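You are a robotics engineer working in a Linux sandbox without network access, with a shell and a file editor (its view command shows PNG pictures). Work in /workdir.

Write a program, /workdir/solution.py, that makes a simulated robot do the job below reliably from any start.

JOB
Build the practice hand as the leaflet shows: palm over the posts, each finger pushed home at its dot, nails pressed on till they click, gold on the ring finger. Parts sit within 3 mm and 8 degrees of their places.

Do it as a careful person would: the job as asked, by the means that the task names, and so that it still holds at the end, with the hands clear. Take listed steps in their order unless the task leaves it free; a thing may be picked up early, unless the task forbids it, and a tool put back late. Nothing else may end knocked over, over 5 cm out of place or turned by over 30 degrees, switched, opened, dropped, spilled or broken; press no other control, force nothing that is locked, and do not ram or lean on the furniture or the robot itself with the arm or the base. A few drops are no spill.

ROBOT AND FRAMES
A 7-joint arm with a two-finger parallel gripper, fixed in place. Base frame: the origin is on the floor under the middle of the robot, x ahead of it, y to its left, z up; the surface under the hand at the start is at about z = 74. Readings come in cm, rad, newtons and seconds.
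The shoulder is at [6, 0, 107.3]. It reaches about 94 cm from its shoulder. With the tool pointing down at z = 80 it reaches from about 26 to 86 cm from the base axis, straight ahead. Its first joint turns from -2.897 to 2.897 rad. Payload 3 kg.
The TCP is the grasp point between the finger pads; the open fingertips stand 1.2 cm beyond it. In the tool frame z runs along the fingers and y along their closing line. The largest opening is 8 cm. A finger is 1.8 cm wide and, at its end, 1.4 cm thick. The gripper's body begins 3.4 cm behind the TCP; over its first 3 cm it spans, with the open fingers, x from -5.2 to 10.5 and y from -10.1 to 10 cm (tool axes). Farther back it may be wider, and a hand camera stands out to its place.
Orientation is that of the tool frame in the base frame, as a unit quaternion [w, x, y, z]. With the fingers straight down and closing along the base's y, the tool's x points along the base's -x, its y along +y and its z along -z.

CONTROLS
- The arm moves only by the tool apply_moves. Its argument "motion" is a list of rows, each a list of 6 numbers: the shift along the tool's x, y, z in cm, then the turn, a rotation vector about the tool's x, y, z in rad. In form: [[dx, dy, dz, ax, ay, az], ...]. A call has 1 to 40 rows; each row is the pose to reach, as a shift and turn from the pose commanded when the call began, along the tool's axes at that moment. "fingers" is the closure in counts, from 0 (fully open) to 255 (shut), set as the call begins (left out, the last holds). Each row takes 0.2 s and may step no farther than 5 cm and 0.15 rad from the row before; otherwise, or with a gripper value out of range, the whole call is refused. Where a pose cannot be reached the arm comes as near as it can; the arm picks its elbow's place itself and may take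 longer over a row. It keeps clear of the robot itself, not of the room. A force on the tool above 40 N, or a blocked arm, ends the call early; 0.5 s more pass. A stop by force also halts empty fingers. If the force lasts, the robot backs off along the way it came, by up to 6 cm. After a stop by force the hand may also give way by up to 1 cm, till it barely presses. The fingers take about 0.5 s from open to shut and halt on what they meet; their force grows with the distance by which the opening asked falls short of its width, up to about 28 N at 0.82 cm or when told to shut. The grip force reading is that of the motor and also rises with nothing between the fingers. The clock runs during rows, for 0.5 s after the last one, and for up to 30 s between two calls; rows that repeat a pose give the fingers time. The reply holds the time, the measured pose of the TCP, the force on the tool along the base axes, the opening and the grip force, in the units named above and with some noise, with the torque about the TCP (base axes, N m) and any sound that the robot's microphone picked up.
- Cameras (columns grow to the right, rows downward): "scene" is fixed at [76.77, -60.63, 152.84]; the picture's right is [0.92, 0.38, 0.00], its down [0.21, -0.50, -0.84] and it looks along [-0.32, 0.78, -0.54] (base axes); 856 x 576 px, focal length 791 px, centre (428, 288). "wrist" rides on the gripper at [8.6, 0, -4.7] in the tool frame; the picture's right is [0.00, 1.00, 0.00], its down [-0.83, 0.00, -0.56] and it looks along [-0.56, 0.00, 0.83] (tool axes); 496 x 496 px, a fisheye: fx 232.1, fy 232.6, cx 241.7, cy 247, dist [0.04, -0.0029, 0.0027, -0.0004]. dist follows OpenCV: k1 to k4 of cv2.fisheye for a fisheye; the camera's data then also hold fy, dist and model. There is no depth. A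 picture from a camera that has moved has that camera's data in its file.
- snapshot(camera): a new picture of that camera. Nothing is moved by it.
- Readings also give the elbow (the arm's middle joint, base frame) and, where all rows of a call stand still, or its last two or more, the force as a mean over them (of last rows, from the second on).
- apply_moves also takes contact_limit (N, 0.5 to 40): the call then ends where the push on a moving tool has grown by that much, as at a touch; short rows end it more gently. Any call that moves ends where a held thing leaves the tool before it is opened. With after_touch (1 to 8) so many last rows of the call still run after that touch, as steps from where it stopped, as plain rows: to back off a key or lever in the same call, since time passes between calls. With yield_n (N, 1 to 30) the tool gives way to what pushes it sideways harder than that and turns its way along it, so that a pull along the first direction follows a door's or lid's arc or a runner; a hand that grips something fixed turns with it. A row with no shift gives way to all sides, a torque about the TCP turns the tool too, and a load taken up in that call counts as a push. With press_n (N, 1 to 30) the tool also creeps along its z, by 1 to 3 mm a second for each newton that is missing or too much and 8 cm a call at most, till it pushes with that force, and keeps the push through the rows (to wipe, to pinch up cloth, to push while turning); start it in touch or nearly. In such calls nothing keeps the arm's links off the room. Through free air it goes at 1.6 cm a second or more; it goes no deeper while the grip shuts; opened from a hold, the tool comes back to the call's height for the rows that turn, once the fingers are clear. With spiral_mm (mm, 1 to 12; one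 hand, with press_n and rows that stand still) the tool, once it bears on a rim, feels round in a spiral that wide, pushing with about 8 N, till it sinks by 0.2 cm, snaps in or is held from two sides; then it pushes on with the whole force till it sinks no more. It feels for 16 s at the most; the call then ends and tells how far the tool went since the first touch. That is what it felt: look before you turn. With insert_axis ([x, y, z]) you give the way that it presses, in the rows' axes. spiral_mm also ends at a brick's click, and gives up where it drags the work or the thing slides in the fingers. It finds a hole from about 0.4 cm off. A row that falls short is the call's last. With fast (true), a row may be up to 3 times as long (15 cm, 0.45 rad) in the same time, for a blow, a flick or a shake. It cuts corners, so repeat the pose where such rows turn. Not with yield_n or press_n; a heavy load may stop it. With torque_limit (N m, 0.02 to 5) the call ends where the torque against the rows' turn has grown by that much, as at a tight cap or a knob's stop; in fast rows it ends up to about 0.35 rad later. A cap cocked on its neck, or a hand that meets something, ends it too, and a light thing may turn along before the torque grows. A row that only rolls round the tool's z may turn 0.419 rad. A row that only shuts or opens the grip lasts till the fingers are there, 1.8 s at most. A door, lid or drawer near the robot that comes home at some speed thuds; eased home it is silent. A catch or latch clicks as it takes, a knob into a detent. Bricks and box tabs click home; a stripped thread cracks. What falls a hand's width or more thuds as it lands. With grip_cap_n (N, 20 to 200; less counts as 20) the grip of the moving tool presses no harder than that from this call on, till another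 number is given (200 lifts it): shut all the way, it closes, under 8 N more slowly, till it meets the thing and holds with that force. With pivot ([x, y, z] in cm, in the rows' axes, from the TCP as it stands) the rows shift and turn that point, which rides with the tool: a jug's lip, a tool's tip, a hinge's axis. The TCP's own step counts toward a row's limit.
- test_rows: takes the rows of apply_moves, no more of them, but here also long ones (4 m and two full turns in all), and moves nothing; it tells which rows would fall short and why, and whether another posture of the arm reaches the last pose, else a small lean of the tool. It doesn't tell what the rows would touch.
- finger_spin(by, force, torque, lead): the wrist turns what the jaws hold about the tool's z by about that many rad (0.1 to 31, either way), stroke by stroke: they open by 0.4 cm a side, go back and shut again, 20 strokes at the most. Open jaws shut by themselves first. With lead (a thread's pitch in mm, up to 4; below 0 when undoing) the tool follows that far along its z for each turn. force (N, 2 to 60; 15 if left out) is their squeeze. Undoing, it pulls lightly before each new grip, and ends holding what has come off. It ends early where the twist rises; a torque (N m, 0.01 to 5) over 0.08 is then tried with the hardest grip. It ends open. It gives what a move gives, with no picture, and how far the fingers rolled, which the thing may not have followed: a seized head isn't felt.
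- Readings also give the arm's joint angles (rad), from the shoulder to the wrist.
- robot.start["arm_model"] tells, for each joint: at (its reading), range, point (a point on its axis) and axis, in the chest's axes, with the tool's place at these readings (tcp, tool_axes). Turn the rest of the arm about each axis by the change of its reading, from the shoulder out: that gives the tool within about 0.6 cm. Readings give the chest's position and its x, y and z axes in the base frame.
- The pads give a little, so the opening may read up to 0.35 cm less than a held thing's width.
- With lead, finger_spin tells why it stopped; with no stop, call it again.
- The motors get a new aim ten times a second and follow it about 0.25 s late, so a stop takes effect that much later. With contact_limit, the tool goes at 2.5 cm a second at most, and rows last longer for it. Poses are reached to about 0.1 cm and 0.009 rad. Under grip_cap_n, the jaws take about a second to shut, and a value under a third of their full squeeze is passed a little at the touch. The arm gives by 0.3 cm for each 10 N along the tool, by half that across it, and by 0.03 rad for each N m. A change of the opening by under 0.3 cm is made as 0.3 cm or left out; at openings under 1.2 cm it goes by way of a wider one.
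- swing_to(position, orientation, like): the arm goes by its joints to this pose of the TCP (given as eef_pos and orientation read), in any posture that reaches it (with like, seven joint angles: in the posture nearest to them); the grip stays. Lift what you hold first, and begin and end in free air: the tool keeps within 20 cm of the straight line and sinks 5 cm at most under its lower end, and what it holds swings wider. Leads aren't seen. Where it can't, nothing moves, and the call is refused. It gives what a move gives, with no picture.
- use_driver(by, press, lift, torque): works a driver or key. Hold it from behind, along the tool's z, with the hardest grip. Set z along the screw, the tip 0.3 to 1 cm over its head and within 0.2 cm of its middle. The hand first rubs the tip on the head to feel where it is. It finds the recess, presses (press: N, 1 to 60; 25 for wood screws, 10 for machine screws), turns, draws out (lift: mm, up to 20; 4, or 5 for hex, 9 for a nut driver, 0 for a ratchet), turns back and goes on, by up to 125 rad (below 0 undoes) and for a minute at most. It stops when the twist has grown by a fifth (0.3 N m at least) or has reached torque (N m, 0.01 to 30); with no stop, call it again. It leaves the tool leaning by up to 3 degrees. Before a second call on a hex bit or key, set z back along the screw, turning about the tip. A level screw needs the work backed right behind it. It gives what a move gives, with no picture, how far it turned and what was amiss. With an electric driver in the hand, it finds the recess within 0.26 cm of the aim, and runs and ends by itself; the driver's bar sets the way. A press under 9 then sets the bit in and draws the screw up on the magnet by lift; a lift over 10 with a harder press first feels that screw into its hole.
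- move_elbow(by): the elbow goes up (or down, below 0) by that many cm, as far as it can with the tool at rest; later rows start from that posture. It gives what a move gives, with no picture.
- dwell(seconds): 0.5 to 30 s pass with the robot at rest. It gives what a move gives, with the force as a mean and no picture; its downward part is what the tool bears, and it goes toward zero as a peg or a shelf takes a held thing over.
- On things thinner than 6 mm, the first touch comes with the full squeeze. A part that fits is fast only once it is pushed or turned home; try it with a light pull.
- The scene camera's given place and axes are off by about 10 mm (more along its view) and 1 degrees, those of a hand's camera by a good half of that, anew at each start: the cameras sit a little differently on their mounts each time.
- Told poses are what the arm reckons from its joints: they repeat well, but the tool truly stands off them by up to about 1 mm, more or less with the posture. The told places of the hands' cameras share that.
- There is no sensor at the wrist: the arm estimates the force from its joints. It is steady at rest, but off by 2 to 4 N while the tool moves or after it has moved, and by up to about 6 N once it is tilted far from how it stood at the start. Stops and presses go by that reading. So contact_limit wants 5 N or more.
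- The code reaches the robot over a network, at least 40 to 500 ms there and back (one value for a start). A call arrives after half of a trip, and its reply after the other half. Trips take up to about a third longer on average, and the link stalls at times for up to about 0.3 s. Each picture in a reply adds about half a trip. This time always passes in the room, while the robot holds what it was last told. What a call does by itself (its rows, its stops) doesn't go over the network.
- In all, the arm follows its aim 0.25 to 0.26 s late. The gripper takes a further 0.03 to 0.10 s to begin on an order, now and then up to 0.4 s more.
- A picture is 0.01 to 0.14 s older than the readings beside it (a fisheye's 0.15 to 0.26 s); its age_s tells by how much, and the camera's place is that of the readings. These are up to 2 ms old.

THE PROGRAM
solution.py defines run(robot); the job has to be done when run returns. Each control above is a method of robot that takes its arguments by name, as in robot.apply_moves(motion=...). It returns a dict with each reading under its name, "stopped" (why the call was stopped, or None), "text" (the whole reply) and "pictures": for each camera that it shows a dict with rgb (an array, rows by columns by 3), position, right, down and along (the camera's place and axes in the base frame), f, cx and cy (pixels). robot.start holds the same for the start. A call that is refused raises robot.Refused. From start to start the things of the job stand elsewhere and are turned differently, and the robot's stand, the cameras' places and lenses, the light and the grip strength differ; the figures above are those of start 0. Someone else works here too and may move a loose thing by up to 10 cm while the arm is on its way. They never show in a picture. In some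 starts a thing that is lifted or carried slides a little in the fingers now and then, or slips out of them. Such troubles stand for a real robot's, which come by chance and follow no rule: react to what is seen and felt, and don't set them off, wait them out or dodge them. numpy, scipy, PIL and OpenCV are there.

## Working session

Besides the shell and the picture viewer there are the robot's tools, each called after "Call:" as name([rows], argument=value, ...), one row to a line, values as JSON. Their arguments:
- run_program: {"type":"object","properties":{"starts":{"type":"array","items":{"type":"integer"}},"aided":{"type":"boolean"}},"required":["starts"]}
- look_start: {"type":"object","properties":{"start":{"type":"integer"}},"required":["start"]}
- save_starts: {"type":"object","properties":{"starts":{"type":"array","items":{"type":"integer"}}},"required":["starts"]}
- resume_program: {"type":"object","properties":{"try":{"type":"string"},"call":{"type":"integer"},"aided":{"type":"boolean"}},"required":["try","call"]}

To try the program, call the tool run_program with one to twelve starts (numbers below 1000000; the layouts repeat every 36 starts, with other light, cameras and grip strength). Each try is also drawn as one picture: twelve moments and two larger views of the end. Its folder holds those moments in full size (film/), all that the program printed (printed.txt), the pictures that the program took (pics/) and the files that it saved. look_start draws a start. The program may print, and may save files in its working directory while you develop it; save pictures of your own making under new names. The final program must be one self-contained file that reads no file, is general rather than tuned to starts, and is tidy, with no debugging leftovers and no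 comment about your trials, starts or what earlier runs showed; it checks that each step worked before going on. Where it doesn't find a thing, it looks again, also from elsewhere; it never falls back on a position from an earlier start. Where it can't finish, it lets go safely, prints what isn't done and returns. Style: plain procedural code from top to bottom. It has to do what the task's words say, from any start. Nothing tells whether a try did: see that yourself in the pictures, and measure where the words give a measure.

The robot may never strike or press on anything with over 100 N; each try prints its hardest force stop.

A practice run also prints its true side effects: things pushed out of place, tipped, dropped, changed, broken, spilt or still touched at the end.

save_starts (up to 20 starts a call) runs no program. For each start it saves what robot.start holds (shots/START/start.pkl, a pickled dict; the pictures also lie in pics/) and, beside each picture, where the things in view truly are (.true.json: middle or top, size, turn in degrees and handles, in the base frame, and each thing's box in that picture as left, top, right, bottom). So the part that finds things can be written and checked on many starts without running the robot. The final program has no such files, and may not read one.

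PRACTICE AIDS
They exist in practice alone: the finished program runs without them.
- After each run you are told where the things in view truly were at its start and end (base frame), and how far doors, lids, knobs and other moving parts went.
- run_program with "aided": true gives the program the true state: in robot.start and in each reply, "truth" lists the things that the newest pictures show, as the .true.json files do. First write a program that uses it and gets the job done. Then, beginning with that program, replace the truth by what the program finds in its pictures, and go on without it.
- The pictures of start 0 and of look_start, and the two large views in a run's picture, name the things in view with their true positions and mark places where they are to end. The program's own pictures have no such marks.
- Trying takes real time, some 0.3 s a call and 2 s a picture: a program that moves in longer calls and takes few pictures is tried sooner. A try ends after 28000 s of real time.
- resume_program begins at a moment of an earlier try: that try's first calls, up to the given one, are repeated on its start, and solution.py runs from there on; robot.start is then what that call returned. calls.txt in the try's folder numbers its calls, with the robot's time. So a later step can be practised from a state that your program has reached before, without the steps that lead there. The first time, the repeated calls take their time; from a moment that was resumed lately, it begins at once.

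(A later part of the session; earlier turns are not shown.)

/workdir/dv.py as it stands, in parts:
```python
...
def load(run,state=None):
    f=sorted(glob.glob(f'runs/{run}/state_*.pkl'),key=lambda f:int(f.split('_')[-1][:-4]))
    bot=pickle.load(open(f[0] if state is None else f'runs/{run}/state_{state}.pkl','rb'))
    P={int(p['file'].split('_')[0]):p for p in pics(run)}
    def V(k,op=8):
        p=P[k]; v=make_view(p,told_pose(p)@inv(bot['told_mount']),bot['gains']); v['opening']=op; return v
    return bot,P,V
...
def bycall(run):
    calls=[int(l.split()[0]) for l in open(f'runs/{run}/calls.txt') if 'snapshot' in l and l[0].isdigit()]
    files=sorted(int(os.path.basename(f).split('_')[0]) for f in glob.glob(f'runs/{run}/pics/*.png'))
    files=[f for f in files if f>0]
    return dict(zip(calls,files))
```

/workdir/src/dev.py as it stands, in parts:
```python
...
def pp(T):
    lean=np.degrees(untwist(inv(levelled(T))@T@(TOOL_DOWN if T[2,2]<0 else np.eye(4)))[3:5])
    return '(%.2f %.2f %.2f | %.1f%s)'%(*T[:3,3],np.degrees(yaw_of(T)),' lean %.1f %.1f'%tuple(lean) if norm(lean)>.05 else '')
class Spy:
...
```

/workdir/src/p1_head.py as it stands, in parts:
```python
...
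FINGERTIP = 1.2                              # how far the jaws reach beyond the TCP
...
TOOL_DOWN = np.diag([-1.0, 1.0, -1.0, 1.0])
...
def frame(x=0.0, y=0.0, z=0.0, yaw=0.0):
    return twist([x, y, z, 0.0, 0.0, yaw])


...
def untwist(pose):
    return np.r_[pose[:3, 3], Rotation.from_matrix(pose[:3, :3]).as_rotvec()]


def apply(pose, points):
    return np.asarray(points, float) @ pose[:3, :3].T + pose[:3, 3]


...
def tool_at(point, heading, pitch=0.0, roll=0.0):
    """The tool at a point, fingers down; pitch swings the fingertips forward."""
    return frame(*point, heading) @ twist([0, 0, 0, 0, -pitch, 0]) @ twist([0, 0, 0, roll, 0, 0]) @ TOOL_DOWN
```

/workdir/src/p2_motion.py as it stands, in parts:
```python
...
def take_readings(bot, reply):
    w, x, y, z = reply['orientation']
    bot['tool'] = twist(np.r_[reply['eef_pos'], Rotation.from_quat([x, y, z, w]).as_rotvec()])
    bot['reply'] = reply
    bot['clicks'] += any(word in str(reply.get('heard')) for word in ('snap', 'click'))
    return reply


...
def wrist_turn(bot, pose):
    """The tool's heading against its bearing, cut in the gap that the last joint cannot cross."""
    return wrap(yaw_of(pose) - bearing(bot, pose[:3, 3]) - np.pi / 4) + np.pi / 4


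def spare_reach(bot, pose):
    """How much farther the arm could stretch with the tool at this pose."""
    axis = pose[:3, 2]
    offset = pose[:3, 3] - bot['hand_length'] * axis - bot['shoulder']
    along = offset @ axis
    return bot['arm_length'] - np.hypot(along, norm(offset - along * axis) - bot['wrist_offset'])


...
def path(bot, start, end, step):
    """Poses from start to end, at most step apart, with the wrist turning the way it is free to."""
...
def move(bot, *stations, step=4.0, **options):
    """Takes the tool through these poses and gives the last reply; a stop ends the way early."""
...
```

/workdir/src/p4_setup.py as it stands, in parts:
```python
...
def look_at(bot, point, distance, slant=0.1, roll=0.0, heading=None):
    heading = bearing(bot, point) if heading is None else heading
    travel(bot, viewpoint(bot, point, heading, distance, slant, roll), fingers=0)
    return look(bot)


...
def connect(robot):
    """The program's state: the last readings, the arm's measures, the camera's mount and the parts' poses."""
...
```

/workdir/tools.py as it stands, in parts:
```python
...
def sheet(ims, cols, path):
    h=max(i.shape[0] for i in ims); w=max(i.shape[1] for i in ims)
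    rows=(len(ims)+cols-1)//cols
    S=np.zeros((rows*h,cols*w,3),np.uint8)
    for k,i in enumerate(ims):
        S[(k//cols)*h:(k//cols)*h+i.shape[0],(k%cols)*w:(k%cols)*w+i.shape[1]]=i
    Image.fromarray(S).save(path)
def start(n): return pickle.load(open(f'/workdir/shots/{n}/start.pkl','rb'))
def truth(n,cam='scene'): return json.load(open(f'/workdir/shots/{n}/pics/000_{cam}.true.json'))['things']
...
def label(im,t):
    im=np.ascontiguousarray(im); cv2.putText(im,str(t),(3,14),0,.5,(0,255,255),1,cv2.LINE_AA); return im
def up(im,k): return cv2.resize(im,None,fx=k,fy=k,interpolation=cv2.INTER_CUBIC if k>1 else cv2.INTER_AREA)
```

```bash
cd /workdir && cat src/p6_steps.py src/dev.py build.sh dv.py tools.py
```

```text
# ---------------------------------------------------------------- the steps; each gives True once it sees its work done

def offset(pose, place):
    """How far a pose is from a place: along it, across it, above it, and the turn."""
    return np.r_[(inv(place) @ pose)[:3, 3], yaw_of(inv(place) @ pose)]


def locate_posts(bot):
    """Where the palm belongs, from three views of the posts."""
    model = posts_model()
    for _ in range(2):
        guess = bot['stand'] @ frame(*POSTS_ON_STAND)
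        views = []
        for x, y in ((-1, -5), (-1, 5), (-2, 0)):
            travel(bot, guess @ tool_at((x, y, 7), 0), fingers=0)
            views.append(look(bot))
        pose, score = find(bot, views[0], model, guess, 2.5, 0.12)
        pose, share, _ = measure(bot, views, model, pose, LYING, (8, 5, 3, 2))
        print('posts', round(score, 2), round(share, 2), pp(pose), versus('stand', pose @ inv(frame(*POSTS_ON_STAND))))  #D
        if score > 0.25 and share > 0.5:
            bot['stand'] = pose @ inv(frame(*POSTS_ON_STAND))
            return pose
        find_stand(bot)
    raise Trouble('the posts are not to be found')


def mount_palm(bot):
    palm = locate(bot, 'palm')
    stand, score = find(bot, bot['views']['palm'][0], stand_model(), bot['stand'], 2, 0.15, 0.25)
    along, across, above, turn = offset(palm, stand @ frame(*POSTS_ON_STAND))
    print('   stand by palm', round(score, 2), pp(inv(bot['stand']) @ stand))  #D
    if score > 0.35 and np.hypot(along, across) < 1.2 and abs(above) < 0.25 and abs(turn) < 0.15 and tilt_of(palm) < 0.04:
        return True
    posts = locate_posts(bot)
    targets = [posts, posts @ frame(-9.0)]
    _, grip, rank = plan(bot, 'palm', targets)
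    held = pick(bot, 'palm', grip)
    carry(bot, 'palm', held, raised(targets[rank], POST_HEIGHT + 1.0))
    if rank:
        set_down(bot, 'palm', held, targets[rank])
        return False
    for x, y in ((0, 0), (0, 0), (0.25, 0), (-0.25, 0), (0, 0.25), (0, -0.25)):
        held = palm_in_hand(bot, look(bot), held)
        place = posts @ frame(x, y)
        go(bot, raised(place, POST_HEIGHT + 0.4) @ inv(held), step=0.5)
        if nudge(bot, raised(place, 1.0) @ inv(held), 8, 0.15) < 0.4:
            set_down(bot, 'palm', held, place)
            return False
        go(bot, raised(place, POST_HEIGHT + 1.0) @ inv(held), step=0.5)
    carry(bot, 'palm', held, raised(targets[1], POST_HEIGHT + 1.0))
    set_down(bot, 'palm', held, targets[1])
    raise Trouble('the palm does not go over the posts')


def survey_hand(bot, name, guess):
    """Measures the palm on its posts, and a finger that should be near a pose in the palm's frame (or gives None)."""
    palm = bot['parts']['palm']
    middle = apply(palm @ guess, (-0.35 * FINGERS[name]['length'], 0, 1.5))
    heading = yaw_of(palm @ seat_of(name))
    views = [look_at(bot, middle, 12, 0.15, roll, heading) for roll in (-0.25, 0.25)]
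    pose, score = find(bot, views[0], palm_model(), palm, 1.5, 0.1)
    palm, share, _ = measure(bot, views, palm_model(), pose, LEVEL)
    print('   hand', round(score, 2), round(share, 2), pp(palm), versus('palm', palm))  #D
    if score < 0.3 or share < 0.45:
        palm = locate(bot, 'palm')
        bot['stand'] = levelled(palm) @ inv(frame(*POSTS_ON_STAND))
        raise Trouble('the hand is not where it was')
    bot['parts']['palm'] = palm
    pose, score = find(bot, views[0], finger_model(name), palm @ guess, 2.0, 0.3)
    pose, share, _ = measure(bot, views, finger_model(name), pose, LEVEL)
    print('   finger', name, round(score, 2), round(share, 2), pp(inv(palm @ seat_of(name)) @ pose))  #D
    if score < 0.3 or share < 0.5:
        return None
    bot['parts'][name], bot['views'][name] = pose, views
    return pose


def is_home(bot, name):
    along, across, above, turn = offset(bot['parts'][name], bot['parts']['palm'] @ seat_of(name))
    return abs(along) < 0.13 and abs(across) < 0.2 and abs(above) < 0.25 and abs(turn) < 0.06


def before_peg(bot, name):
    """Whether a finger lies lined up in front of its peg, or part of the way on it."""
    along, across, above, turn = offset(bot['parts'][name], bot['parts']['palm'] @ seat_of(name))
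    return -4.5 < along < 0.4 and abs(across) < 0.8 and abs(above) < 0.3 and abs(turn) < 0.2


def push_home(bot, name):
    """Takes a finger near its tip, where the jaws clear its neighbours, and slides it onto its peg."""
    seat = bot['parts']['palm'] @ seat_of(name)
    along = offset(bot['parts'][name], seat)[0]
    held = pick(bot, name, tool_at((1.5 - FINGERS[name]['length'], 0, 1.45), 0))
    if along < -PEG_LENGTH - 0.1:
        go(bot, seat @ frame(-PEG_LENGTH - 0.4, 0, 0.03) @ inv(held), step=0.4)
    short = nudge(bot, seat @ frame(0.15, 0, 0.03) @ inv(held), 6, 0.1)
    print('   pushed', name, round(short, 2), pp(inv(seat) @ bot['tool'] @ held), bot['reply']['force'])  #D
    if short > 0.6:
        go(bot, seat @ frame(-PEG_LENGTH - 1.0, 0, 0.03) @ inv(held), step=0.3)
    bot['parts'][name] = levelled(bot['tool'] @ held)
    bot['aim'] = bot['tool']
    let_go(bot, 0.6)


def mount_finger(bot, name):
    if name in bot['parts'] and before_peg(bot, name):
        if survey_hand(bot, name, inv(bot['parts']['palm']) @ bot['parts'][name]) is not None:
            if is_home(bot, name):
                return True
            if before_peg(bot, name):
                push_home(bot, name)
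                return False
    locate(bot, name)
    targets = [bot['parts']['palm'] @ seat_of(name) @ frame(-PEG_LENGTH - 1.5),
               bot['stand'] @ frame(-2.5, -8.5), bot['stand'] @ frame(-2.5, -9.5, 0, -0.4)]
    _, grip, rank = plan(bot, name, targets)
    held = pick(bot, name, grip)
    carry(bot, name, held, raised(targets[rank], 2.2))
    set_down(bot, name, held, targets[rank])
    return False


def nail_on(bot, name, bed):
    """The pose of a nail that lies on its fingertip, or None."""
    model = model_of(name)
    views = [look_at(bot, apply(bed, model['centre']), 10, 0.25, roll, yaw_of(bed)) for roll in (-0.3, 0.3)]
    pose, score = find(bot, views[0], model, bed, 0.6, 0.5)
    pose, share, _ = measure(bot, views, model, pose, LEVEL)
    print('   nail on', name, round(score, 2), round(share, 2), pp(inv(bed) @ pose))  #D
    if score < 0.3 or share < 0.5:
        return None
    bot['parts'][name], bot['views'][name] = pose, views
    return pose


def press(bot, name, bed):
    """Presses a nail that sits in its hole with the shut jaws until it clicks."""
    over = bed @ tool_at((-0.1, 0, FINGERTIP + NAIL_SECTIONS[4][2]), 0)
    travel(bot, raised(over, 1.5), fingers=255)
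    go(bot, raised(over, 0.55), step=0.4)
    clicks = bot['clicks']
    feel(bot, raised(over, -1.2), 30)
    go(bot, raised(over, 2.5), step=0.5)
    if bot['clicks'] > clicks:
        bot['clicked'].add(name)


def seat_pin(bot, name, held, bed):
    """Lowers a nail till its pin is in the hole, trying around the aim if it meets the rim."""
    ring = [(radius * np.cos(angle), radius * np.sin(angle)) for radius, count in ((0.17, 6), (0.34, 10))
            for angle in 2 * np.pi * np.arange(count) / count]
    for x, y in [(0, 0)] + ring:
        place = bed @ frame(x, y)
        go(bot, raised(place, PIN_LENGTH + 0.3) @ inv(held), step=0.3)
        feel(bot, raised(place, 0.0) @ inv(held), 5)
        height = offset(bot['tool'] @ held, bed)[2]
        print('   pin', round(x, 2), round(y, 2), pp(inv(bed) @ bot['tool'] @ held))  #D
        if height < 0.5 * (PIN_LENGTH + NAIL_PROUD):
            return
        go(bot, raised(place, PIN_LENGTH + 0.3) @ inv(held), step=0.3)
    raise Trouble('the pin of the %s does not find its hole' % name)


def mount_nail(bot, name):
    finger = NAILS[name]
    bed = bot['parts'][finger] @ bed_of(finger)
    if name in bot['parts'] and norm(bot['parts'][name][:2, 3] - bed[:2, 3]) < 1.0 and nail_on(bot, name, bed) is not None:
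        if name in bot['clicked']:
            return True
        press(bot, name, bed)
        return False
    if survey_hand(bot, finger, seat_of(finger)) is None:
        raise Trouble('the %s finger is not on the hand' % finger)
    bed = bot['parts'][finger] @ bed_of(finger)
    locate(bot, name)
    turn, grip, _ = plan(bot, name, [bed])
    held = pick(bot, name, grip, turn)
    go(bot, raised(bot['aim'], PIN_LENGTH + 0.5), step=0.3)
    nail_in_hand(bot, look(bot), name, held)  #D
    carry(bot, name, held, raised(bed, 2.0))
    view = look(bot)
    nail_in_hand(bot, view, name, held)  #D
    hole = dict(centre=(0, 0, 0), patches=[dict(kind='hole', points=circle(0, 0, 0, 0.19), whole=True)])  #D
    seen, share, _ = measure(bot, [view], hole, bed, (1, 1, 0, 0, 0, 0))  #D
    print('   hole', round(share, 2), pp(inv(bed) @ seen))  #D
    clicks = bot['clicks']
    seat_pin(bot, name, held, bed)
    if bot['clicks'] > clicks:
        bot['clicked'].add(name)
    bot['parts'][name] = bed
    bot['aim'] = bot['tool']
    let_go(bot)
    return False


def sort_nails(bot):
    """Hands out the red nails by their distance, since the farthest needs the grip that suits the little finger."""
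    names = [name for name in NAILS if name.startswith('red') and name in bot['parts']]
    poses = sorted((bot['parts'][name] for name in names), key=lambda pose: norm(pose[:2, 3] - bot['shoulder'][:2]))
    bot['parts'].update(zip(names, poses))


def run(robot):
    robot = Spy(robot)  #D
    bot = connect(robot)
    steps = [('the palm', mount_palm, ())]
    steps += [('the %s finger' % name, mount_finger, (name,)) for name in FINGERS]
    steps += [('the nail of the %s finger' % finger, mount_nail, (name,)) for name, finger in NAILS.items()]
    try:
        insist(bot, find_stand, tries=2)
        insist(bot, calibrate, tries=3)
        search(bot, list(NAILS))
        sort_nails(bot)
        search(bot, list(FINGERS), apply(bot['stand'], (0, 32, 0)))
        while steps:
            print('=====', steps[0][0], robot.n, bot['reply']['time'])  #D
            keep(bot, robot.n)  #D
            insist(bot, steps[0][1], *steps[0][2], tries=9)
            steps.pop(0)
    except Trouble as trouble:
        print('Stopped because %s. Not done: %s.' % (trouble, ', '.join(step[0] for step in steps)))
    else:
        print('The hand is built.')
    move(bot, at_height(bot['aim'], TABLE + 20), fingers=0)
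    summary(robot)  #D
# ---- dev helpers
import pickle, time
np.set_printoptions(precision=3,suppress=True,linewidth=200)
TR={}
def upd(r):
    for t in r.get('truth') or []:
        TR[t['name'].replace('practice ','').replace(' finger','') if 'nail' not in t['name'] else 'nail%.0f_%.0f'%tuple(t['centre'][:2])]=t
def tpose(name):
    t=TR[name]; F=frame(*t['centre'][:2],t['foot_top_z'][0],np.radians(t['yaw']+90))
    if name=='palm': return F@frame(4.75,1.2)
    if name=='stand': return F@frame(z=1.3)
    if name in FINGERS: return F@frame(FINGERS[name]['length']/2)
    return F@frame(.6,0,.5)
def versus(name,pose):
    if name in NAILS:
        ks=[k for k in TR if k.startswith('nail')]
        if not ks: return ''
        name=min(ks,key=lambda k:norm(np.array(TR[k]['centre'])-pose[:3,3]))
    return 'err '+pp(inv(tpose(name))@pose) if name in TR else ''
def pp(T):
    lean=np.degrees(untwist(inv(levelled(T))@T@(TOOL_DOWN if T[2,2]<0 else np.eye(4)))[3:5])
    return '(%.2f %.2f %.2f | %.1f%s)'%(*T[:3,3],np.degrees(yaw_of(T)),' lean %.1f %.1f'%tuple(lean) if norm(lean)>.05 else '')
class Spy:
    def __init__(s,robot): s.r=robot; s.start=robot.start; s.Refused=robot.Refused; s.n=0; s.pics=0; s.events=[]; s.t0=time.time(); upd(robot.start)
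    def __getattr__(s,k):
        f=getattr(s.r,k)
        def g(**kw):
            r=f(**kw); s.n+=1; upd(r); s.pics+=k=='snapshot'; s.t=r.get('time')
            if k=='apply_moves' and (r['stopped'] or 'heard' in r):
                print('      #%d'%s.n,{a:b for a,b in kw.items() if a!='motion'},r['eef_pos'],'F',r['force'],'w',r['width'],str(r['stopped']).replace('stopped in ','').replace('the force on the tool ','')[:40],r.get('heard',''))
            return r
        return g
def keep(bot,n):
    pickle.dump({k:v for k,v in bot.items() if k not in('robot','views')},open('state_%d.pkl'%n,'wb'))
def summary(robot):
    print('calls',robot.n,'pics',robot.pics,'sim',robot.t,'real',round(time.time()-robot.t0))
def resumed(robot,state):
    robot=Spy(robot); bot=pickle.load(open(state,'rb')); bot['robot']=robot; bot['views']={}
    take_readings(bot,robot.start); bot['aim']=bot['tool']
    return robot,bot
#!/bin/bash
cd /workdir
if [ "$1" = final ]; then cat src/p[0-9]*.py | grep -v '#D$' > solution.py; else cat src/p[0-9]*.py src/dev.py "$@" > solution.py; fi
python3 -c "import solution"
from tools import *
from solution import *
def load(run,state=None):
    f=sorted(glob.glob(f'runs/{run}/state_*.pkl'),key=lambda f:int(f.split('_')[-1][:-4]))
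    bot=pickle.load(open(f[0] if state is None else f'runs/{run}/state_{state}.pkl','rb'))
    P={int(p['file'].split('_')[0]):p for p in pics(run)}
    def V(k,op=8):
        p=P[k]; v=make_view(p,told_pose(p)@inv(bot['told_mount']),bot['gains']); v['opening']=op; return v
    return bot,P,V
def draw(bot,v,edges,pose,k=2,box=None):
    im=up(np.uint8(np.clip(v['image'],0,255)),k); cam=inv(camera_of(bot,v))@pose
    for e in edges:
        if e['view'] is not v: continue
        for q in project(v['lens'],apply(cam,e['points'])): cv2.circle(im,tuple(np.int32((q+.5)*k)),1,(0,255,0),-1)
        for q in e['edges']: cv2.circle(im,tuple(np.int32((q+.5)*k)),1,(0,0,255),-1)
    if box: c=np.int32(project(v['lens'],apply(cam,[-.6,0,.2]))*k); c=np.maximum(c,box*k); im=im[c[1]-box*k:c[1]+box*k,c[0]-box*k:c[0]+box*k]
    return im
def bycall(run):
    calls=[int(l.split()[0]) for l in open(f'runs/{run}/calls.txt') if 'snapshot' in l and l[0].isdigit()]
    files=sorted(int(os.path.basename(f).split('_')[0]) for f in glob.glob(f'runs/{run}/pics/*.png'))
    files=[f for f in files if f>0]
    return dict(zip(calls,files))
import pickle, json, numpy as np, cv2
from PIL import Image
def sheet(ims, cols, path):
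    h=max(i.shape[0] for i in ims); w=max(i.shape[1] for i in ims)
    rows=(len(ims)+cols-1)//cols
    S=np.zeros((rows*h,cols*w,3),np.uint8)
    for k,i in enumerate(ims):
        S[(k//cols)*h:(k//cols)*h+i.shape[0],(k%cols)*w:(k%cols)*w+i.shape[1]]=i
    Image.fromarray(S).save(path)
def start(n): return pickle.load(open(f'/workdir/shots/{n}/start.pkl','rb'))
def truth(n,cam='scene'): return json.load(open(f'/workdir/shots/{n}/pics/000_{cam}.true.json'))['things']
import glob, os
from scipy.spatial.transform import Rotation as Ro
np.set_printoptions(precision=3,suppress=True,linewidth=200)
def pics(run,cam='wrist'):
    out=[]
    for f in sorted(glob.glob(f'/workdir/runs/{run}/pics/*_{cam}.png'),key=lambda f:int(os.path.basename(f).split('_')[0])):
        p=json.load(open(f[:-4]+'.json'))
        p={k:(np.array(v) if isinstance(v,list) else v) for k,v in p.items()}
        p['rgb']=np.array(Image.open(f).convert('RGB')); p['file']=os.path.basename(f); out.append(p)
    return out
def label(im,t):
    im=np.ascontiguousarray(im); cv2.putText(im,str(t),(3,14),0,.5,(0,255,255),1,cv2.LINE_AA); return im
def up(im,k): return cv2.resize(im,None,fx=k,fy=k,interpolation=cv2.INTER_CUBIC if k>1 else cv2.INTER_AREA)
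```

```bash
cd /workdir && ls runs runs/013_start24 runs/013_start24/film && grep -v "feel\|search" runs/013_start24/printed.txt | sed -n 60,125p | cut -c1-200
```

```text
runs:
003_start5
004_start24
005_start24
005_start27
005_start6
006_start24
007_start24
008_start24
009_start24
010_start24
011_start24
012_start24
013_start24
013_start27
013_start29

runs/013_start24:
calls.txt
film
film.png
pics
printed.txt
solution.py
state_103.pkl
state_132.pkl
state_161.pkl
state_30.pkl
state_73.pkl

runs/013_start24/film:
00_0s.png
01_53s.png
02_89s.png
03_148s.png
04_236s.png
05_339s.png
06_533s.png
07_706s.png
08_882s.png
09_1089s.png
10_1280s.png
11_1525s.png
   pushed ring 0.16 (-0.01 -0.03 0.02 | -0.4 lean 0.0 0.1) [-1.1, -2.6, 0.0]
   hand 0.76 0.81 (46.96 48.30 75.33 | 46.2) err (-0.01 0.09 0.03 | 0.2)
   finger ring 0.98 0.96 (0.02 -0.03 0.01 | -0.6)
===== the middle finger 103 165.1
   inspect middle 0.85 (23.17 61.78 74.60 | 33.4)
   inspect middle 0.84 (23.11 61.84 74.60 | 34.0)
   loose fit 1.0 (23.08 61.72 74.68 | 33.3 lean 0.0 -0.6)
   inspected middle 1.0 (23.07 61.72 74.64 | 33.3) err (-0.02 -0.02 0.04 | 0.3)
   plan middle cost 0.0 turn 0 (-4.43 0.00 1.55 | -0.0) 0
   confirm middle 1.0 (-0.02 0.02 0.00 | 0.2)
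   gripped middle 1.51 (0.03 0.02 -0.01 | 0.0 lean -0.1 -0.1)
      #114 {'contact_limit': 5} [35.58, 33.48, 76.87] F [-0.5, -1.6, 1.5] w 1.51 row 9: changed by as much as was asked;  
   set down middle (-0.02 -0.03 -0.02 | 0.1 lean -0.2 -0.1)
   hand 0.93 0.92 (46.94 48.29 75.32 | 46.3) err (-0.04 0.09 0.02 | 0.3)
   finger middle 0.98 1.0 (-3.00 0.01 0.04 | -0.0)
   confirm middle 1.0 (-0.03 0.02 0.00 | 0.2)
   gripped middle 1.49 (0.03 0.02 0.01 | -0.0 lean -0.1 -0.2)
   pushed middle 0.13 (0.02 0.02 0.03 | 0.1 lean 0.1 -0.1) [-2.1, -3.5, 1.8]
   hand 0.86 0.76 (46.97 48.31 75.30 | 46.5) err (0.00 0.09 -0.00 | 0.5)
   finger middle 0.98 1.0 (0.01 0.03 0.03 | -0.3)
===== the little finger 132 213.2
   inspect little 0.86 (24.30 57.89 74.60 | 38.4)
   inspect little 0.84 (24.15 57.98 74.60 | 40.3)
   loose fit 0.99 (24.19 57.86 74.72 | 38.4 lean -0.0 -0.2)
   inspected little 0.97 (24.19 57.86 74.71 | 38.4) err (-0.04 0.06 0.11 | 0.4)
   plan little cost 0.0 turn 0 (-3.28 0.00 1.55 | -0.0) 0
   confirm little 0.94 (-0.08 -0.03 0.00 | -0.2)
   gripped little 1.39 (-0.06 -0.05 -0.04 | 0.3 lean -0.2 -0.1)
      #143 {'contact_limit': 5} [32.07, 41.03, 76.92] F [1.0, -1.3, 3.5] w 1.39 row 9: changed by as much as was asked;  
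   set down little (0.01 0.07 0.03 | -0.0 lean -0.2 0.2)
   hand 0.64 0.85 (47.07 48.28 75.24 | 46.0) err (0.05 -0.00 -0.06 | 0.0)
   finger little 0.96 0.92 (-3.02 0.01 0.06 | 0.2)
   confirm little 1.0 (0.04 -0.01 0.00 | -0.1)
   gripped little 1.34 (-0.03 0.01 -0.01 | 0.1 lean -0.1 -0.1)
      #155 {'contact_limit': 6} [33.77, 41.77, 76.76] F [-0.9, -2.4, 1.3] w 1.37 row 22: changed by as much as was asked; 
   pushed little 0.14 (0.01 0.05 0.07 | 0.1 lean 0.1 -0.1) [-0.9, -2.4, 1.3]
   hand 0.83 0.8 (46.98 48.33 75.31 | 46.4) err (0.01 0.10 0.01 | 0.4)
   finger little 0.9 0.92 (0.00 0.03 0.02 | -0.6)
===== the index finger 161 260.5
   inspect index 0.88 (27.52 54.09 74.60 | 30.8)
   inspect index 0.92 (27.43 54.13 74.60 | 32.8)
   loose fit 0.86 (27.41 54.03 74.60 | 31.2 lean 0.0 0.1)
   inspected index 0.85 (27.41 54.03 74.61 | 31.2) err (-0.02 0.02 0.01 | 0.2)
   plan index cost 0.0 turn 0 (-3.84 0.00 1.55 | -0.0) 0
   confirm index 1.0 (0.00 -0.00 0.00 | 0.2)
   gripped index 1.51 (-0.04 -0.01 0.00 | -0.2 lean -0.0 0.1)
      #170 {} [25.24, 50.67, 81.66] F [-0.7, -2.3, 1.1] w 0.0 row 4: the held thing left the tool; the 
Trying again: the arm did not get where it was sent (stopped in row 4: the held thing left the tool; the commanded pose is now the measured one)
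   inspect index 0.0 (28.39 52.79 74.60 | 33.7 lean 0.4 0.0)
Trying again: the index is not to be found
Trying again: the index is not to be found
Trying again: the index is not to be found
Trying again: the index is not to be found
Trying again: the index is not to be found
Trying again: the index is not to be found
Trying again: the index is not to be found
Trying again: the index is not to be found
Stopped because the index is not to be found. Not done: the index finger, the thumb finger, the nail of the thumb finger, the nail of the index finger, the nail of the middle finger, the nail of the r
calls 717 pics 325 sim 1524.8 real 2401
```

View /workdir/start0/pics/000_scene.png

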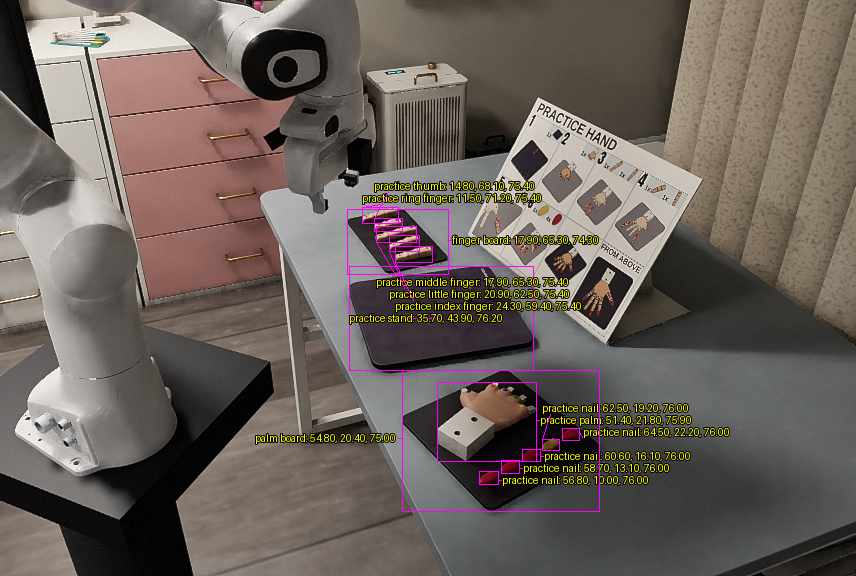

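```bash
cd /workdir && sed -n 160,182p runs/013_start24/calls.txt | cut -c1-220; cat > t15.py <<'E'
from dv import *
bot,P,V=load('013_start24',161)
bc=bycall('013_start24')
ks=[c for c in bc if 160<c<190]; print(ks)
ims=[label(P[bc[c]]['rgb'].copy(),c) for c in ks[:6]]
sheet([up(i,0.8) for i in ims],3,'tmp/a.png')
E
python3 t15.py
```

```text
160 260.5 s apply_moves
161 260.5 s snapshot
162 264.5 s apply_moves
163 264.6 s snapshot
164 267.0 s apply_moves
165 267.1 s snapshot
166 270.6 s apply_moves
167 270.6 s snapshot
168 272.7 s apply_moves
169 273.9 s apply_moves
170 275.0 s apply_moves
171 276.2 s apply_moves
172 277.1 s apply_moves
173 280.3 s apply_moves
174 280.4 s snapshot
175 282.2 s apply_moves
176 282.2 s snapshot
177 286.4 s apply_moves
178 286.4 s snapshot
179 291.4 s apply_moves
180 291.4 s snapshot
181 294.6 s apply_moves
182 294.6 s snapshot
[161, 163, 165, 167, 174, 176, 178, 180, 182, 184, 186, 188]
```

View /workdir/tmp/a.png

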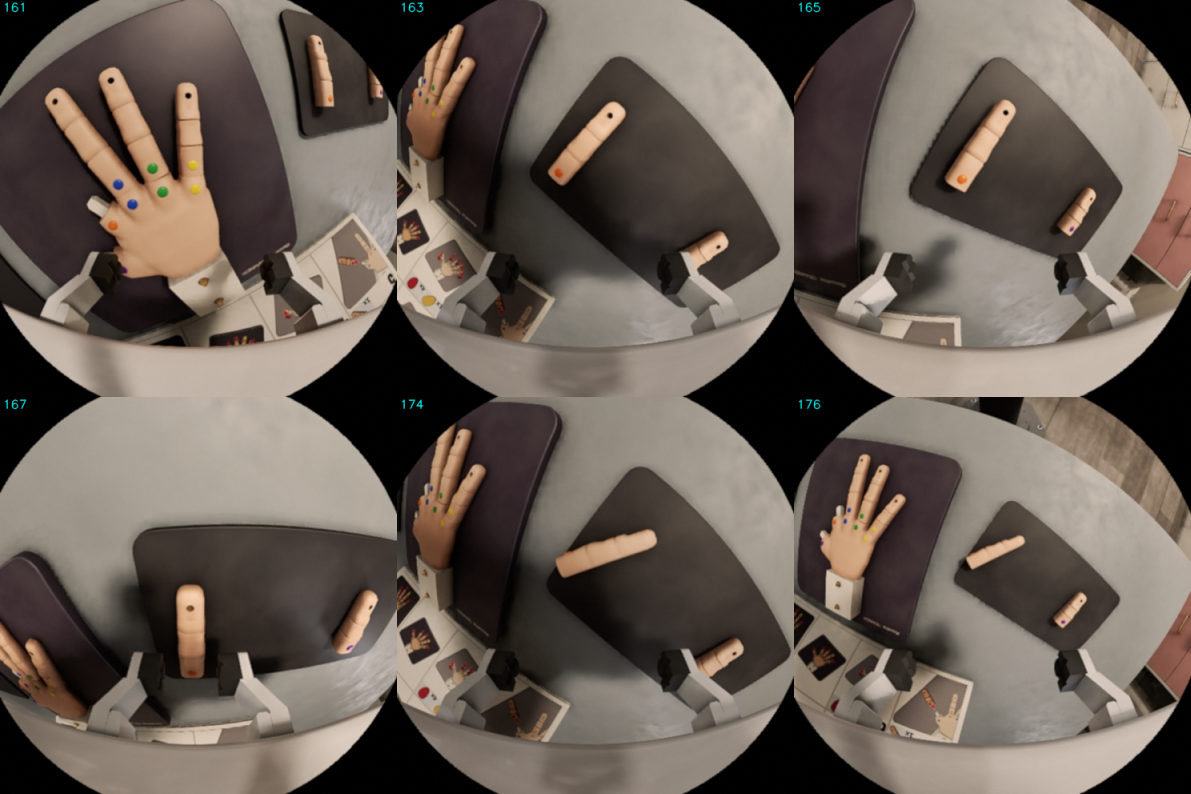

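```bash
cd /workdir && grep -n "=====" runs/013_start29/printed.txt; awk '/===== the nail of the ring/,0' runs/013_start29/printed.txt | cut -c1-190 | head -120
```

```text
29:===== the palm 34 55.2
49:===== the ring finger 70 112.7
66:===== the middle finger 99 165.4
84:===== the little finger 128 214.4
100:===== the index finger 157 261.1
116:===== the thumb finger 186 310.3
134:===== the nail of the thumb finger 216 361.1
172:===== the nail of the index finger 267 431.3
208:===== the nail of the middle finger 316 499.2
245:===== the nail of the ring finger 366 567.5
===== the nail of the ring finger 366 567.5
   hand 0.73 0.93 (57.51 52.80 75.18 | 50.1) err (-0.02 0.01 -0.12 | 0.1)
   finger ring 0.9 0.99 (-0.04 0.01 0.07 | 1.8)
   inspect gold nail 0.8 (85.78 26.80 75.70 | 37.9)
   inspect gold nail 0.82 (85.66 27.04 75.70 | 40.5)
   loose fit 0.96 (85.48 26.83 76.09 | 39.2 lean 5.9 2.6)
   inspected gold nail 0.93 (85.47 26.83 76.12 | 40.5) err (-0.04 0.09 0.12 | 0.5)
   plan gold nail cost 5.0 turn -5 (-0.28 0.00 1.17 | 180.0 lean 0.0 24.0) 0
Trying again: the arm did not get where it was sent (None)
   hand 0.73 0.92 (57.47 52.79 75.21 | 50.2) err (-0.05 0.03 -0.09 | 0.2)
   finger ring 0.9 0.97 (-0.01 0.01 0.08 | 1.7)
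   inspect gold nail 0.75 (85.44 26.71 76.12 | 37.7)
   inspect gold nail 0.77 (85.50 26.67 76.12 | 39.8)
   loose fit 0.94 (85.49 26.71 76.04 | 39.4 lean 5.7 2.0)
   inspected gold nail 0.86 (85.48 26.70 76.09 | 40.5) err (-0.11 -0.02 0.09 | 0.5)
   plan gold nail cost 5.0 turn 0 (-0.25 0.00 1.14 | -0.0 lean 0.0 -15.0) 0
   confirm gold nail 0.57 (-0.32 0.01 0.00 | 1.7)
   gripped gold nail 1.24 (0.02 0.01 -0.03 | 0.2 lean -0.1 -0.1)
   in hand gold nail 1.0 (0.25 0.00 -0.18 | -0.0 lean 0.0 1.5)
   in hand gold nail 0.89 (0.00 0.00 -0.19 | 0.0 lean 0.0 4.9)
   hole 1.0 (-0.08 0.01 0.00 | 0.0)
      feel [-0.01 -0.03  0.74] [ 1.  -0.1 -0.2]
      feel [-0.01 -0.04  0.65] [-0.4  0.8  0.1]
      feel [ 0.   -0.04  0.56] [ 0.   0.1 -0.2]
      feel [-0.01 -0.05  0.46] [ 1.1 -0.1  0.5]
      feel [-0.02 -0.02  0.31] [ 0.8  0.  -0.5]
      feel [-0.02 -0.03  0.21] [ 0.7  0.3 -0.4]
      feel [-0.01 -0.03  0.19] [0.8 1.1 2.3]
      feel [ 0.01 -0.05  0.13] [0.9 0.6 2.9]
   pin 0 0 (-0.02 -0.04 0.13 | -0.1 lean 0.1 -0.0)
   nail on gold nail 0.8 0.98 (-0.01 -0.00 0.24 | -1.3)
      feel [-0.   -0.09  1.57] [-0.8 -1.8  0.1]
      feel [-0.   -0.11  1.46] [-0.4 -2.6  0. ]
      feel [ 0.01 -0.11  1.36] [ 0.1 -1.9  1.2]
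      feel [ 0.01 -0.1   1.31] [-0.1 -1.4  1. ]
      feel [ 0.01 -0.09  1.28] [-0.5 -2.4  3.9]
      feel [ 0.03 -0.08  1.27] [-0.7 -2.7  3.9]
      feel [ 0.06 -0.04  1.17] [-1.5 -3.3  5.3]
      feel [ 0.07 -0.03  1.15] [-1.7 -3.6  6.4]
      feel [ 0.07 -0.02  1.12] [-2.2 -4.2  8.3]
      feel [0.06 0.01 1.06] [-3.1 -5.  10.7]
      feel [0.06 0.03 1.04] [-1.9 -4.9 12.8]
      feel [0.06 0.03 1.03] [-2.  -3.9 14.6]
      feel [0.07 0.04 1.01] [-3.  -4.3 17.1]
      feel [0.07 0.03 1.02] [-3.7 -5.2 19.7]
      feel [0.07 0.04 1.  ] [-4.3 -5.7 21.6]
      #425 {} [44.8, 40.5, 78.11] F [-6.3, -6.5, 27.5] w 0.0 None snap
      feel [0.05 0.01 1.04] [-6.4 -6.8 26.4]
Trying again: the arm did not get where it was sent (None)
   nail on gold nail 0.79 0.91 (0.06 -0.01 0.21 | -1.4)
      feel [-0.02  0.01  1.65] [0.1 0.3 1.4]
      feel [-0.    0.    1.54] [-0.8 -0.2  1.2]
      feel [-0.02 -0.02  1.44] [1.  0.1 0.8]
      feel [-0.02  0.01  1.34] [0.1 0.7 1.7]
      feel [-0.01  0.01  1.18] [ 0.1  1.3 -0.2]
      feel [-0.01  0.01  1.17] [0.1 1.2 1.6]
      feel [-0.01  0.01  1.16] [-0.9  0.4  3.9]
      feel [-0.01  0.01  1.16] [-1.4 -0.5  6.1]
      feel [-0.01  0.02  1.15] [-2.  -1.   8.8]
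      feel [-0.01  0.02  1.14] [-2.8 -1.8 11. ]
      feel [-0.01  0.03  1.13] [-3.7 -2.5 13. ]
      feel [-0.01  0.03  1.13] [-4.1 -3.2 15.6]
      feel [-0.    0.04  1.14] [-5.2 -4.4 17.9]
      feel [-0.    0.05  1.14] [-5.8 -5.  20.2]
      feel [-0.    0.05  1.14] [-5.6 -3.4 21.7]
      #450 {} [44.78, 40.6, 78.33] F [0.5, -0.5, 1.5] w 0.0 row 9: passed its limit at 41 N (the rea 
      feel [0.03 0.11 1.26] [0.4 0.6 1. ]
   nail on gold nail 0.81 0.98 (0.12 -0.01 0.10 | -2.7)
      feel [-0.01 -0.05  1.54] [ 0.1 -0.2  0.6]
      feel [-0.01 -0.04  1.45] [ 0.2 -0.4  0.6]
      feel [ 0.02 -0.04  1.33] [ 0.8 -1.8  0.2]
      feel [ 0.01 -0.04  1.26] [ 1.7 -1.6  0.3]
      feel [-0.01 -0.03  1.2 ] [ 2.4 -1.7  2.3]
      feel [-0.01 -0.03  1.18] [ 1.6 -2.9  5.7]
      feel [-0.   -0.03  1.17] [ 0.8 -3.6  8.2]
      feel [-0.   -0.02  1.16] [ 0.2 -4.3 10.5]
      feel [-0.   -0.02  1.15] [-0.8 -5.  12.7]
      feel [-0.   -0.02  1.15] [-1.4 -5.7 15.3]
      feel [-0.02 -0.05  1.12] [-2.  -6.2 17.5]
      feel [-0.02 -0.05  1.12] [-2.7 -6.8 19.9]
      feel [-0.02 -0.04  1.12] [-3.4 -7.6 22.2]
      feel [-0.03 -0.03  1.11] [-4.2 -8.4 24.7]
      feel [-0.03 -0.03  1.11] [-5. -9. 27.]
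      #473 {} [44.78, 40.46, 78.19] F [-1.6, -4.7, 9.4] w 0.03 row 8: passed its limit at 41 N (the rea 
      feel [ 0.03 -0.03  1.12] [-2.1 -4.8  8.9]
   nail on gold nail 0.78 0.98 (0.13 0.03 0.09 | -3.3)
      feel [-0.04  0.07  1.67] [1.3 0.2 0.1]
      feel [-0.03  0.09  1.48] [0.9 0.  0.2]
      feel [-0.03  0.08  1.36] [1.5 0.7 0.6]
      feel [-0.02  0.08  1.27] [1.5 1.4 1. ]
      feel [-0.03  0.07  1.2 ] [0.4 0.8 1.1]
      feel [-0.03  0.07  1.18] [0.  0.6 3.2]
      feel [-0.03  0.07  1.17] [-0.5  0.1  4.9]
      feel [-0.03  0.07  1.16] [-1.1 -0.8  7.4]
      feel [-0.03  0.07  1.15] [-2.  -1.4  9.8]
      feel [-0.03  0.07  1.15] [-2.7 -2.7 12.2]
      feel [-0.02  0.08  1.14] [-3.5 -3.3 14.4]
      feel [-0.02  0.08  1.14] [-4.  -3.5 16.7]
      feel [-0.02  0.08  1.13] [-4.6 -4.6 19.1]
      feel [-0.02  0.08  1.13] [-5.5 -5.1 21.3]
      feel [-0.02  0.09  1.12] [-6.  -5.9 23.5]
      #496 {} [44.82, 40.58, 78.25] F [-1.2, -2.6, 4.9] w 0.03 row 8: passed its limit at 40 N (the rea 
      feel [0.07 0.09 1.18] [-1.3 -0.8  3.6]
   nail on gold nail 0.79 0.99 (0.14 0.03 0.14 | -3.2)
      feel [-0.01  0.01  1.59] [-0.1  0.   0.5]
      feel [-0.02  0.    1.5 ] [-0.3 -0.6 -1.1]
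      feel [-0.    0.    1.42] [-0.4 -0.7  0.7]
      feel [-0.    0.    1.32] [-0.3 -1.2  1.1]
      feel [-0.   -0.01  1.21] [-1.1 -0.2  1.1]
      feel [-0.01 -0.01  1.18] [-1.3 -1.1  3.8]
      feel [-0.01 -0.01  1.17] [-2.  -1.8  6.5]
      feel [-0.    0.    1.17] [-2.7 -2.6  8.8]
      feel [-0.    0.    1.16] [-3.4 -3.2 11. ]
      feel [-0.    0.02  1.16] [-4.2 -4.1 13.4]
      feel [-0.    0.02  1.16] [-4.8 -4.9 15.9]
      feel [-0.    0.03  1.15] [-5.5 -5.5 18.2]
      feel [-0.01  0.03  1.14] [-6.7 -6.8 23.1]
      feel [-0.01  0.04  1.14] [-7.2 -7.3 25. ]
      feel [-0.01  0.04  1.13] [-8.4 -8.5 27.2]
      #519 {} [44.71, 40.56, 78.25] F [-1.8, -2.9, 6.6] w 0.0 row 7: passed its limit at 40 N (the rea 
```

```bash
cd /workdir && grep -h "left the tool" runs/*/printed.txt | cut -c1-170; grep -n "left the tool" runs/*/printed.txt | cut -c1-40; awk '/===== the nail of the little/,0' runs/013_start27/printed.txt | cut -c1-190 | head -70
```

```text
      #131 {} [28.42, 37.28, 81.6] F [-0.6, -0.9, 0.4] w 0.0 stopped in row 12: the held thing left the tool; the commanded pose is now the measured one 
Trying again: the arm did not get where it was sent (stopped in row 12: the held thing left the tool; the commanded pose is now the measured one)
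      #45 {} [59.62, 28.18, 81.57] F [0.1, -0.5, -0.4] w 0.0 row 4: the held thing left the tool; the 
Trying again: the arm did not get where it was sent (stopped in row 4: the held thing left the tool; the commanded pose is now the measured one)
      #170 {} [25.24, 50.67, 81.66] F [-0.7, -2.3, 1.1] w 0.0 row 4: the held thing left the tool; the 
Trying again: the arm did not get where it was sent (stopped in row 4: the held thing left the tool; the commanded pose is now the measured one)
runs/012_start24/printed.txt:114:      #
runs/012_start24/printed.txt:115:Trying 
runs/013_start24/printed.txt:37:      #4
runs/013_start24/printed.txt:38:Trying a
runs/013_start24/printed.txt:117:      #
runs/013_start24/printed.txt:118:Trying 
===== the nail of the little finger 429 657.8
   hand 0.7 0.94 (62.70 6.30 75.33 | 0.2) err (-0.05 0.10 0.03 | 0.2)
   finger little 0.91 0.87 (-0.01 -0.03 0.05 | -0.7)
   inspect red nail 4 0.82 (65.32 -34.20 75.70 | 1.9)
   inspect red nail 4 0.88 (65.29 -34.09 75.70 | 3.4)
   loose fit 0.87 (65.26 -34.13 76.01 | 0.3 lean 1.9 0.2)
   inspected red nail 4 0.88 (65.26 -34.13 76.01 | 0.3) err (-0.14 -0.04 0.01 | -0.7)
   plan red nail 4 cost 0.0 turn 0 (-0.20 0.00 1.03 | -0.0) 0
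   confirm red nail 4 1.0 (0.08 0.00 0.00 | 0.7)
   gripped red nail 4 1.21 (-0.03 0.06 -0.00 | -0.2 lean -0.2 -0.2)
   in hand red nail 4 0.57 (0.37 -0.00 -0.30 | 0.0 lean -0.0 -2.2)
   in hand red nail 4 0.67 (0.32 0.00 -0.29 | 0.0 lean -0.0 -0.6)
   hole 0.0 (0.00 0.00 0.00 | -0.0)
      feel [0.06 0.01 0.73] [-1.3 -0.8  0.5]
      feel [0.06 0.01 0.63] [0.7 0.7 0.2]
      feel [0.04 0.03 0.53] [0.  0.6 0.7]
      feel [0.04 0.05 0.44] [ 1.6 -0.7  1.2]
      feel [0.04 0.02 0.32] [2.2 0.6 1.4]
      feel [0.04 0.03 0.22] [ 1.4  1.8 -0.1]
      feel [0.05 0.03 0.17] [-0.3  1.6  1.2]
      feel [ 0.02 -0.02  0.1 ] [-2.  -0.4  7.9]
   pin 0 0 (0.03 -0.01 0.10 | 0.3 lean 0.1 -0.1)
   nail on red nail 4 0.89 1.0 (0.05 -0.05 0.17 | -8.6)
      feel [0.   0.03 1.65] [-0.7  1.7 -0.4]
      feel [0.02 0.02 1.51] [ 1.4  2.1 -0.3]
      feel [0.01 0.04 1.45] [-0.1  0.9 -1.7]
      feel [0.   0.03 1.28] [-0.7 -0.9  1.2]
      feel [0.   0.05 1.21] [-0.8 -0.2  1.1]
      feel [0.   0.05 1.2 ] [-1.1 -0.4  2.9]
      feel [0.02 0.07 1.11] [-1.3 -0.8  4.2]
      feel [0.05 0.08 1.06] [-2.  -0.8  7.4]
      feel [0.03 0.09 1.05] [-0.3 -0.4  7.8]
      feel [0.05 0.06 1.02] [-1.8 -0.8 10.2]
      feel [0.05 0.06 0.98] [-0.4 -1.8 12.9]
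      feel [0.06 0.07 0.96] [-0.9 -0.2 15.7]
      #475 {} [48.09, 11.67, 78.14] F [-3.4, -1.4, 21.1] w 0.0 None snap
      feel [0.02 0.08 0.99] [-2.8 -0.7 20.4]
   nail on red nail 4 0.87 0.99 (0.07 -0.02 0.06 | -8.5)
The hand is built.
calls 481 pics 131 sim 731.2 real 1546
```

```bash
cd /workdir && cat > src/exp8.py <<'E'
def run(robot):
    robot=Spy(robot); bot=connect(robot)
    bot['stand']=frame(51.1,46.9,75.3,np.radians(50))@frame(6)
    nail=frame(85.47,26.83,76.12+4,np.radians(40.5))
    look_at(bot,apply(nail,(-.6,0,-3.8)),13,.2,.3)
    print(bot['reply']['joint angles'], list(bot['reply']))
    for deg in (-24,-30,-36):
      for turn in (-5,-15,-30):
        grip=tool_at((-.2+.4,0,.07),np.pi,np.radians(deg))@frame(z=-FINGERTIP)
        p=nail@frame(yaw=np.radians(turn))@grip
        poses=path(bot,bot['aim'],p,4.0)
        r=robot.test_rows(motion=[untwist(inv(bot['aim'])@q).tolist() for q in poses])
        print(deg,turn,'wrist',np.degrees(wrist_turn(bot,p)).round(0),'spare',spare_reach(bot,p).round(1),len(poses),r['text'],list(r) if deg==-24 and turn==-5 else '')
    grip=tool_at((-.2+.4,0,.07),np.pi,np.radians(-24))@frame(z=-FINGERTIP)
    p=nail@frame(yaw=np.radians(-5))@grip
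    r=move(bot,p); print(r['text']); print(pp(inv(p)@bot['tool']@TOOL_DOWN))
    r=robot.apply_moves(motion=[[0,0,0,0,0,0]]*3); take_readings(bot,r); print(r['text']); print(pp(inv(p)@bot['tool']@TOOL_DOWN))
    print(robot.start['arm_model'])
E
./build.sh src/exp8.py; python3 -c "
from tools import *
for t in truth(29): print(t['name'],t['centre'],t['yaw'])"
```

```text
practice stand [58.0, 48.9, 76.2] -38.0
practice palm [76.2, 31.9, 75.9] -49.0
practice ring finger [30.1, 75.4, 75.4] -54.0
practice thumb [32.6, 71.5, 75.4] -61.0
practice middle finger [34.9, 68.0, 75.4] -57.0
practice little finger [37.1, 64.5, 75.4] -52.0
practice index finger [39.6, 60.7, 75.4] -59.0
practice nail [76.9, 19.3, 76.0] -49.0
practice nail [79.6, 21.7, 76.0] -49.0
practice nail [82.3, 24.0, 76.0] -49.0
practice nail [85.0, 26.4, 76.0] -49.0
practice nail [87.8, 28.8, 76.0] -49.0
```

Call:
run_program(starts=[29], aided=true)

```text
start 29: the program ran to its end; ended at 9 s after 13 calls; force stops 0; side effects: none; picture: runs/014_start29/film.png
truly, at the start (base frame, cm): practice stand middle [58.0, 48.9, 76.2], turned -38.0 degrees; practice palm middle [76.2, 31.9, 75.9], turned -49.0 degrees; practice ring finger middle [30.1, 75.4, 75.4], turned -54.0 degrees; practice thumb middle [32.6, 71.5, 75.4], turned -61.0 degrees; practice middle finger middle [34.9, 68.0, 75.4], turned -57.0 degrees; practice little finger middle [37.1, 64.5, 75.4], turned -52.0 degrees; practice index finger middle [39.6, 60.7, 75.4], turned -59.0 degrees; practice nail middle [76.9, 19.3, 76.0], turned -49.0 degrees; practice nail middle [79.6, 21.7, 76.0], turned -49.0 degrees; practice nail middle [82.3, 24.0, 76.0], turned -49.0 degrees; practice nail middle [85.0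, 26.4, 76.0], turned -49.0 degrees; practice nail middle [87.8, 28.8, 76.0], turned -49.0 degrees
truly, at the end (base frame, cm): practice stand middle [58.0, 48.9, 76.2], turned -38.0 degrees; practice palm middle [76.2, 31.9, 75.9], turned -49.0 degrees; practice ring finger middle [30.1, 75.4, 75.4], turned -54.0 degrees; practice thumb middle [32.6, 71.5, 75.4], turned -61.0 degrees; practice middle finger middle [34.9, 68.0, 75.4], turned -57.0 degrees; practice little finger middle [37.1, 64.5, 75.4], turned -52.0 degrees; practice index finger middle [39.6, 60.7, 75.4], turned -59.0 degrees; practice nail middle [76.9, 19.3, 76.0], turned -49.0 degrees; practice nail middle [79.6, 21.7, 76.0], turned -49.0 degrees; practice nail middle [82.3, 24.0, 76.0], turned -49.0 degrees; practice nail middle [85.0, 26.4, 76.0], turned -49.0 degrees; practice nail middle [87.8, 28.8, 76.0], turned -49.0 degrees; palm board middle [78.0, 29.8, 75.0], turned -49.0 degrees; practice hand leaflet middle [80.5, 66.6, 87.3], turned -47.0 degrees
1, 22, 23, 24, 25, 26, 27, 28, 29, 30, 32, 33, 34 (row 3: the arm is stretched; short by 0.2 cm and 0.105 rad; another posture of the arm reaches the last pose) 
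-36 -15 wrist 187.0 spare 6.2 33 would fall short: row 3, 4, 5, 6, 7, 8, 9, 10, 11, 12, 13, 14, 15, 16, 17, 18, 19, 20, 21, 22, 23, 24, 25, 26, 27, 28, 29, 32, 33 (row 3: the arm is stretched; short by 0.2 cm and 0.105 rad; another posture of the arm reaches the last pose) 
-36 -30 wrist 172.0 spare 6.1 31 would fall short: row 3, 4, 5, 6, 7, 8, 9, 10, 11, 12, 13, 14, 15, 16, 17, 18, 19, 20, 21, 22, 23, 24, 25, 26, 27, 28 (row 3: the arm is stretched; short by 0.3 cm and 0.105 rad; another posture of the arm reaches the last pose) 
time: 8.1
eef_pos: [88.48, 25.39, 87.78]
orientation: [0.158, -0.286, 0.927, 0.183]
force: [0.8, -1.2, 0.7]
ft_torque: [0.08, 0.12, 0.01]
width: 8.0
grasp_force: 0.0
joint angles: [0.131, 1.365, 0.351, 0.49, 0.073, 1.025, -0.469]
elbow: [37.89, 7.1, 106.22]
out of reach, approached as far as the arm can: row 3 (row 3: the arm is stretched; short by 0.2 cm and 0.105 rad)
joints allow a turn about the tool's z of: [2.618, -3.142]
chest position: [-0.01, 0.0, 107.28]
chest axes: [[1.0, 0.0, 0.0], [0.0, 1.0, 0.0], [0.0, 0.0, 1.0]]
(4.38 2.92 -5.16 | -175.8 lean -13.9 0.5)
time: 9.2
eef_pos: [88.5, 25.38, 87.8]
orientation: [0.158, -0.285, 0.928, 0.182]
force: [0.7, -1.5, 0.8]
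mean force: [0.74, -1.34, 0.84]
ft_torque: [0.1, 0.12, 0.01]
width: 8.0
grasp_force: 0.1
joint angles: [0.131, 1.365, 0.351, 0.492, 0.073, 1.023, -0.468]
elbow: [37.89, 7.1, 106.22]
joints allow a turn about the tool's z of: [2.618, -3.142]
chest position: [-0.01, 0.0, 107.28]
chest axes: [[1.0, 0.0, 0.0], [0.0, 1.0, 0.0], [0.0, 0.0, 1.0]]
(4.40 2.94 -5.17 | -175.6 lean -13.8 0.6)
{'at': [0.88383, -0.19652, 0.75538, 2.21709, 0.15289, 1.0732, 1.55596], 'range': [[-2.86234, 2.86234], [-1.72788, 1.72788], [-2.86234, 2.86234], [0.10472, 3.03687], [-2.86234, 2.86234], [-0.57596, 3.12414], [-3.64774, 2.07694]], 'point': [[6.0, 0.0, 0.0], [6.0, 0.0, 0.0], [2.09, -4.77, 30.99], [1.45, 3.37, 32.16], [0.74, 41.02, 21.0], [0.74, 41.02, 21.0], [0.87, 49.82, 10.3]], 'axis': [[0.0, 0.0, 1.0], [-0.7732, 0.6342, 0.0], [-0.1238, -0.1509, 0.9808], [-0.9893, -0.0582, -0.1338], [0.0128, 0.8787, -0.4773], [-0.9999, 0.0146, -0.0001], [0.0001, 0.0, -1.0]], 'slides': [False, False, False, False, False, False, False], 'tcp': [0.87, 49.82, 0.3], 'tool_axes': [[-1.0, -0.0003, -0.0001], [-0.0003, 1.0, 0.0], [0.0001, 0.0, -1.0]]}
```

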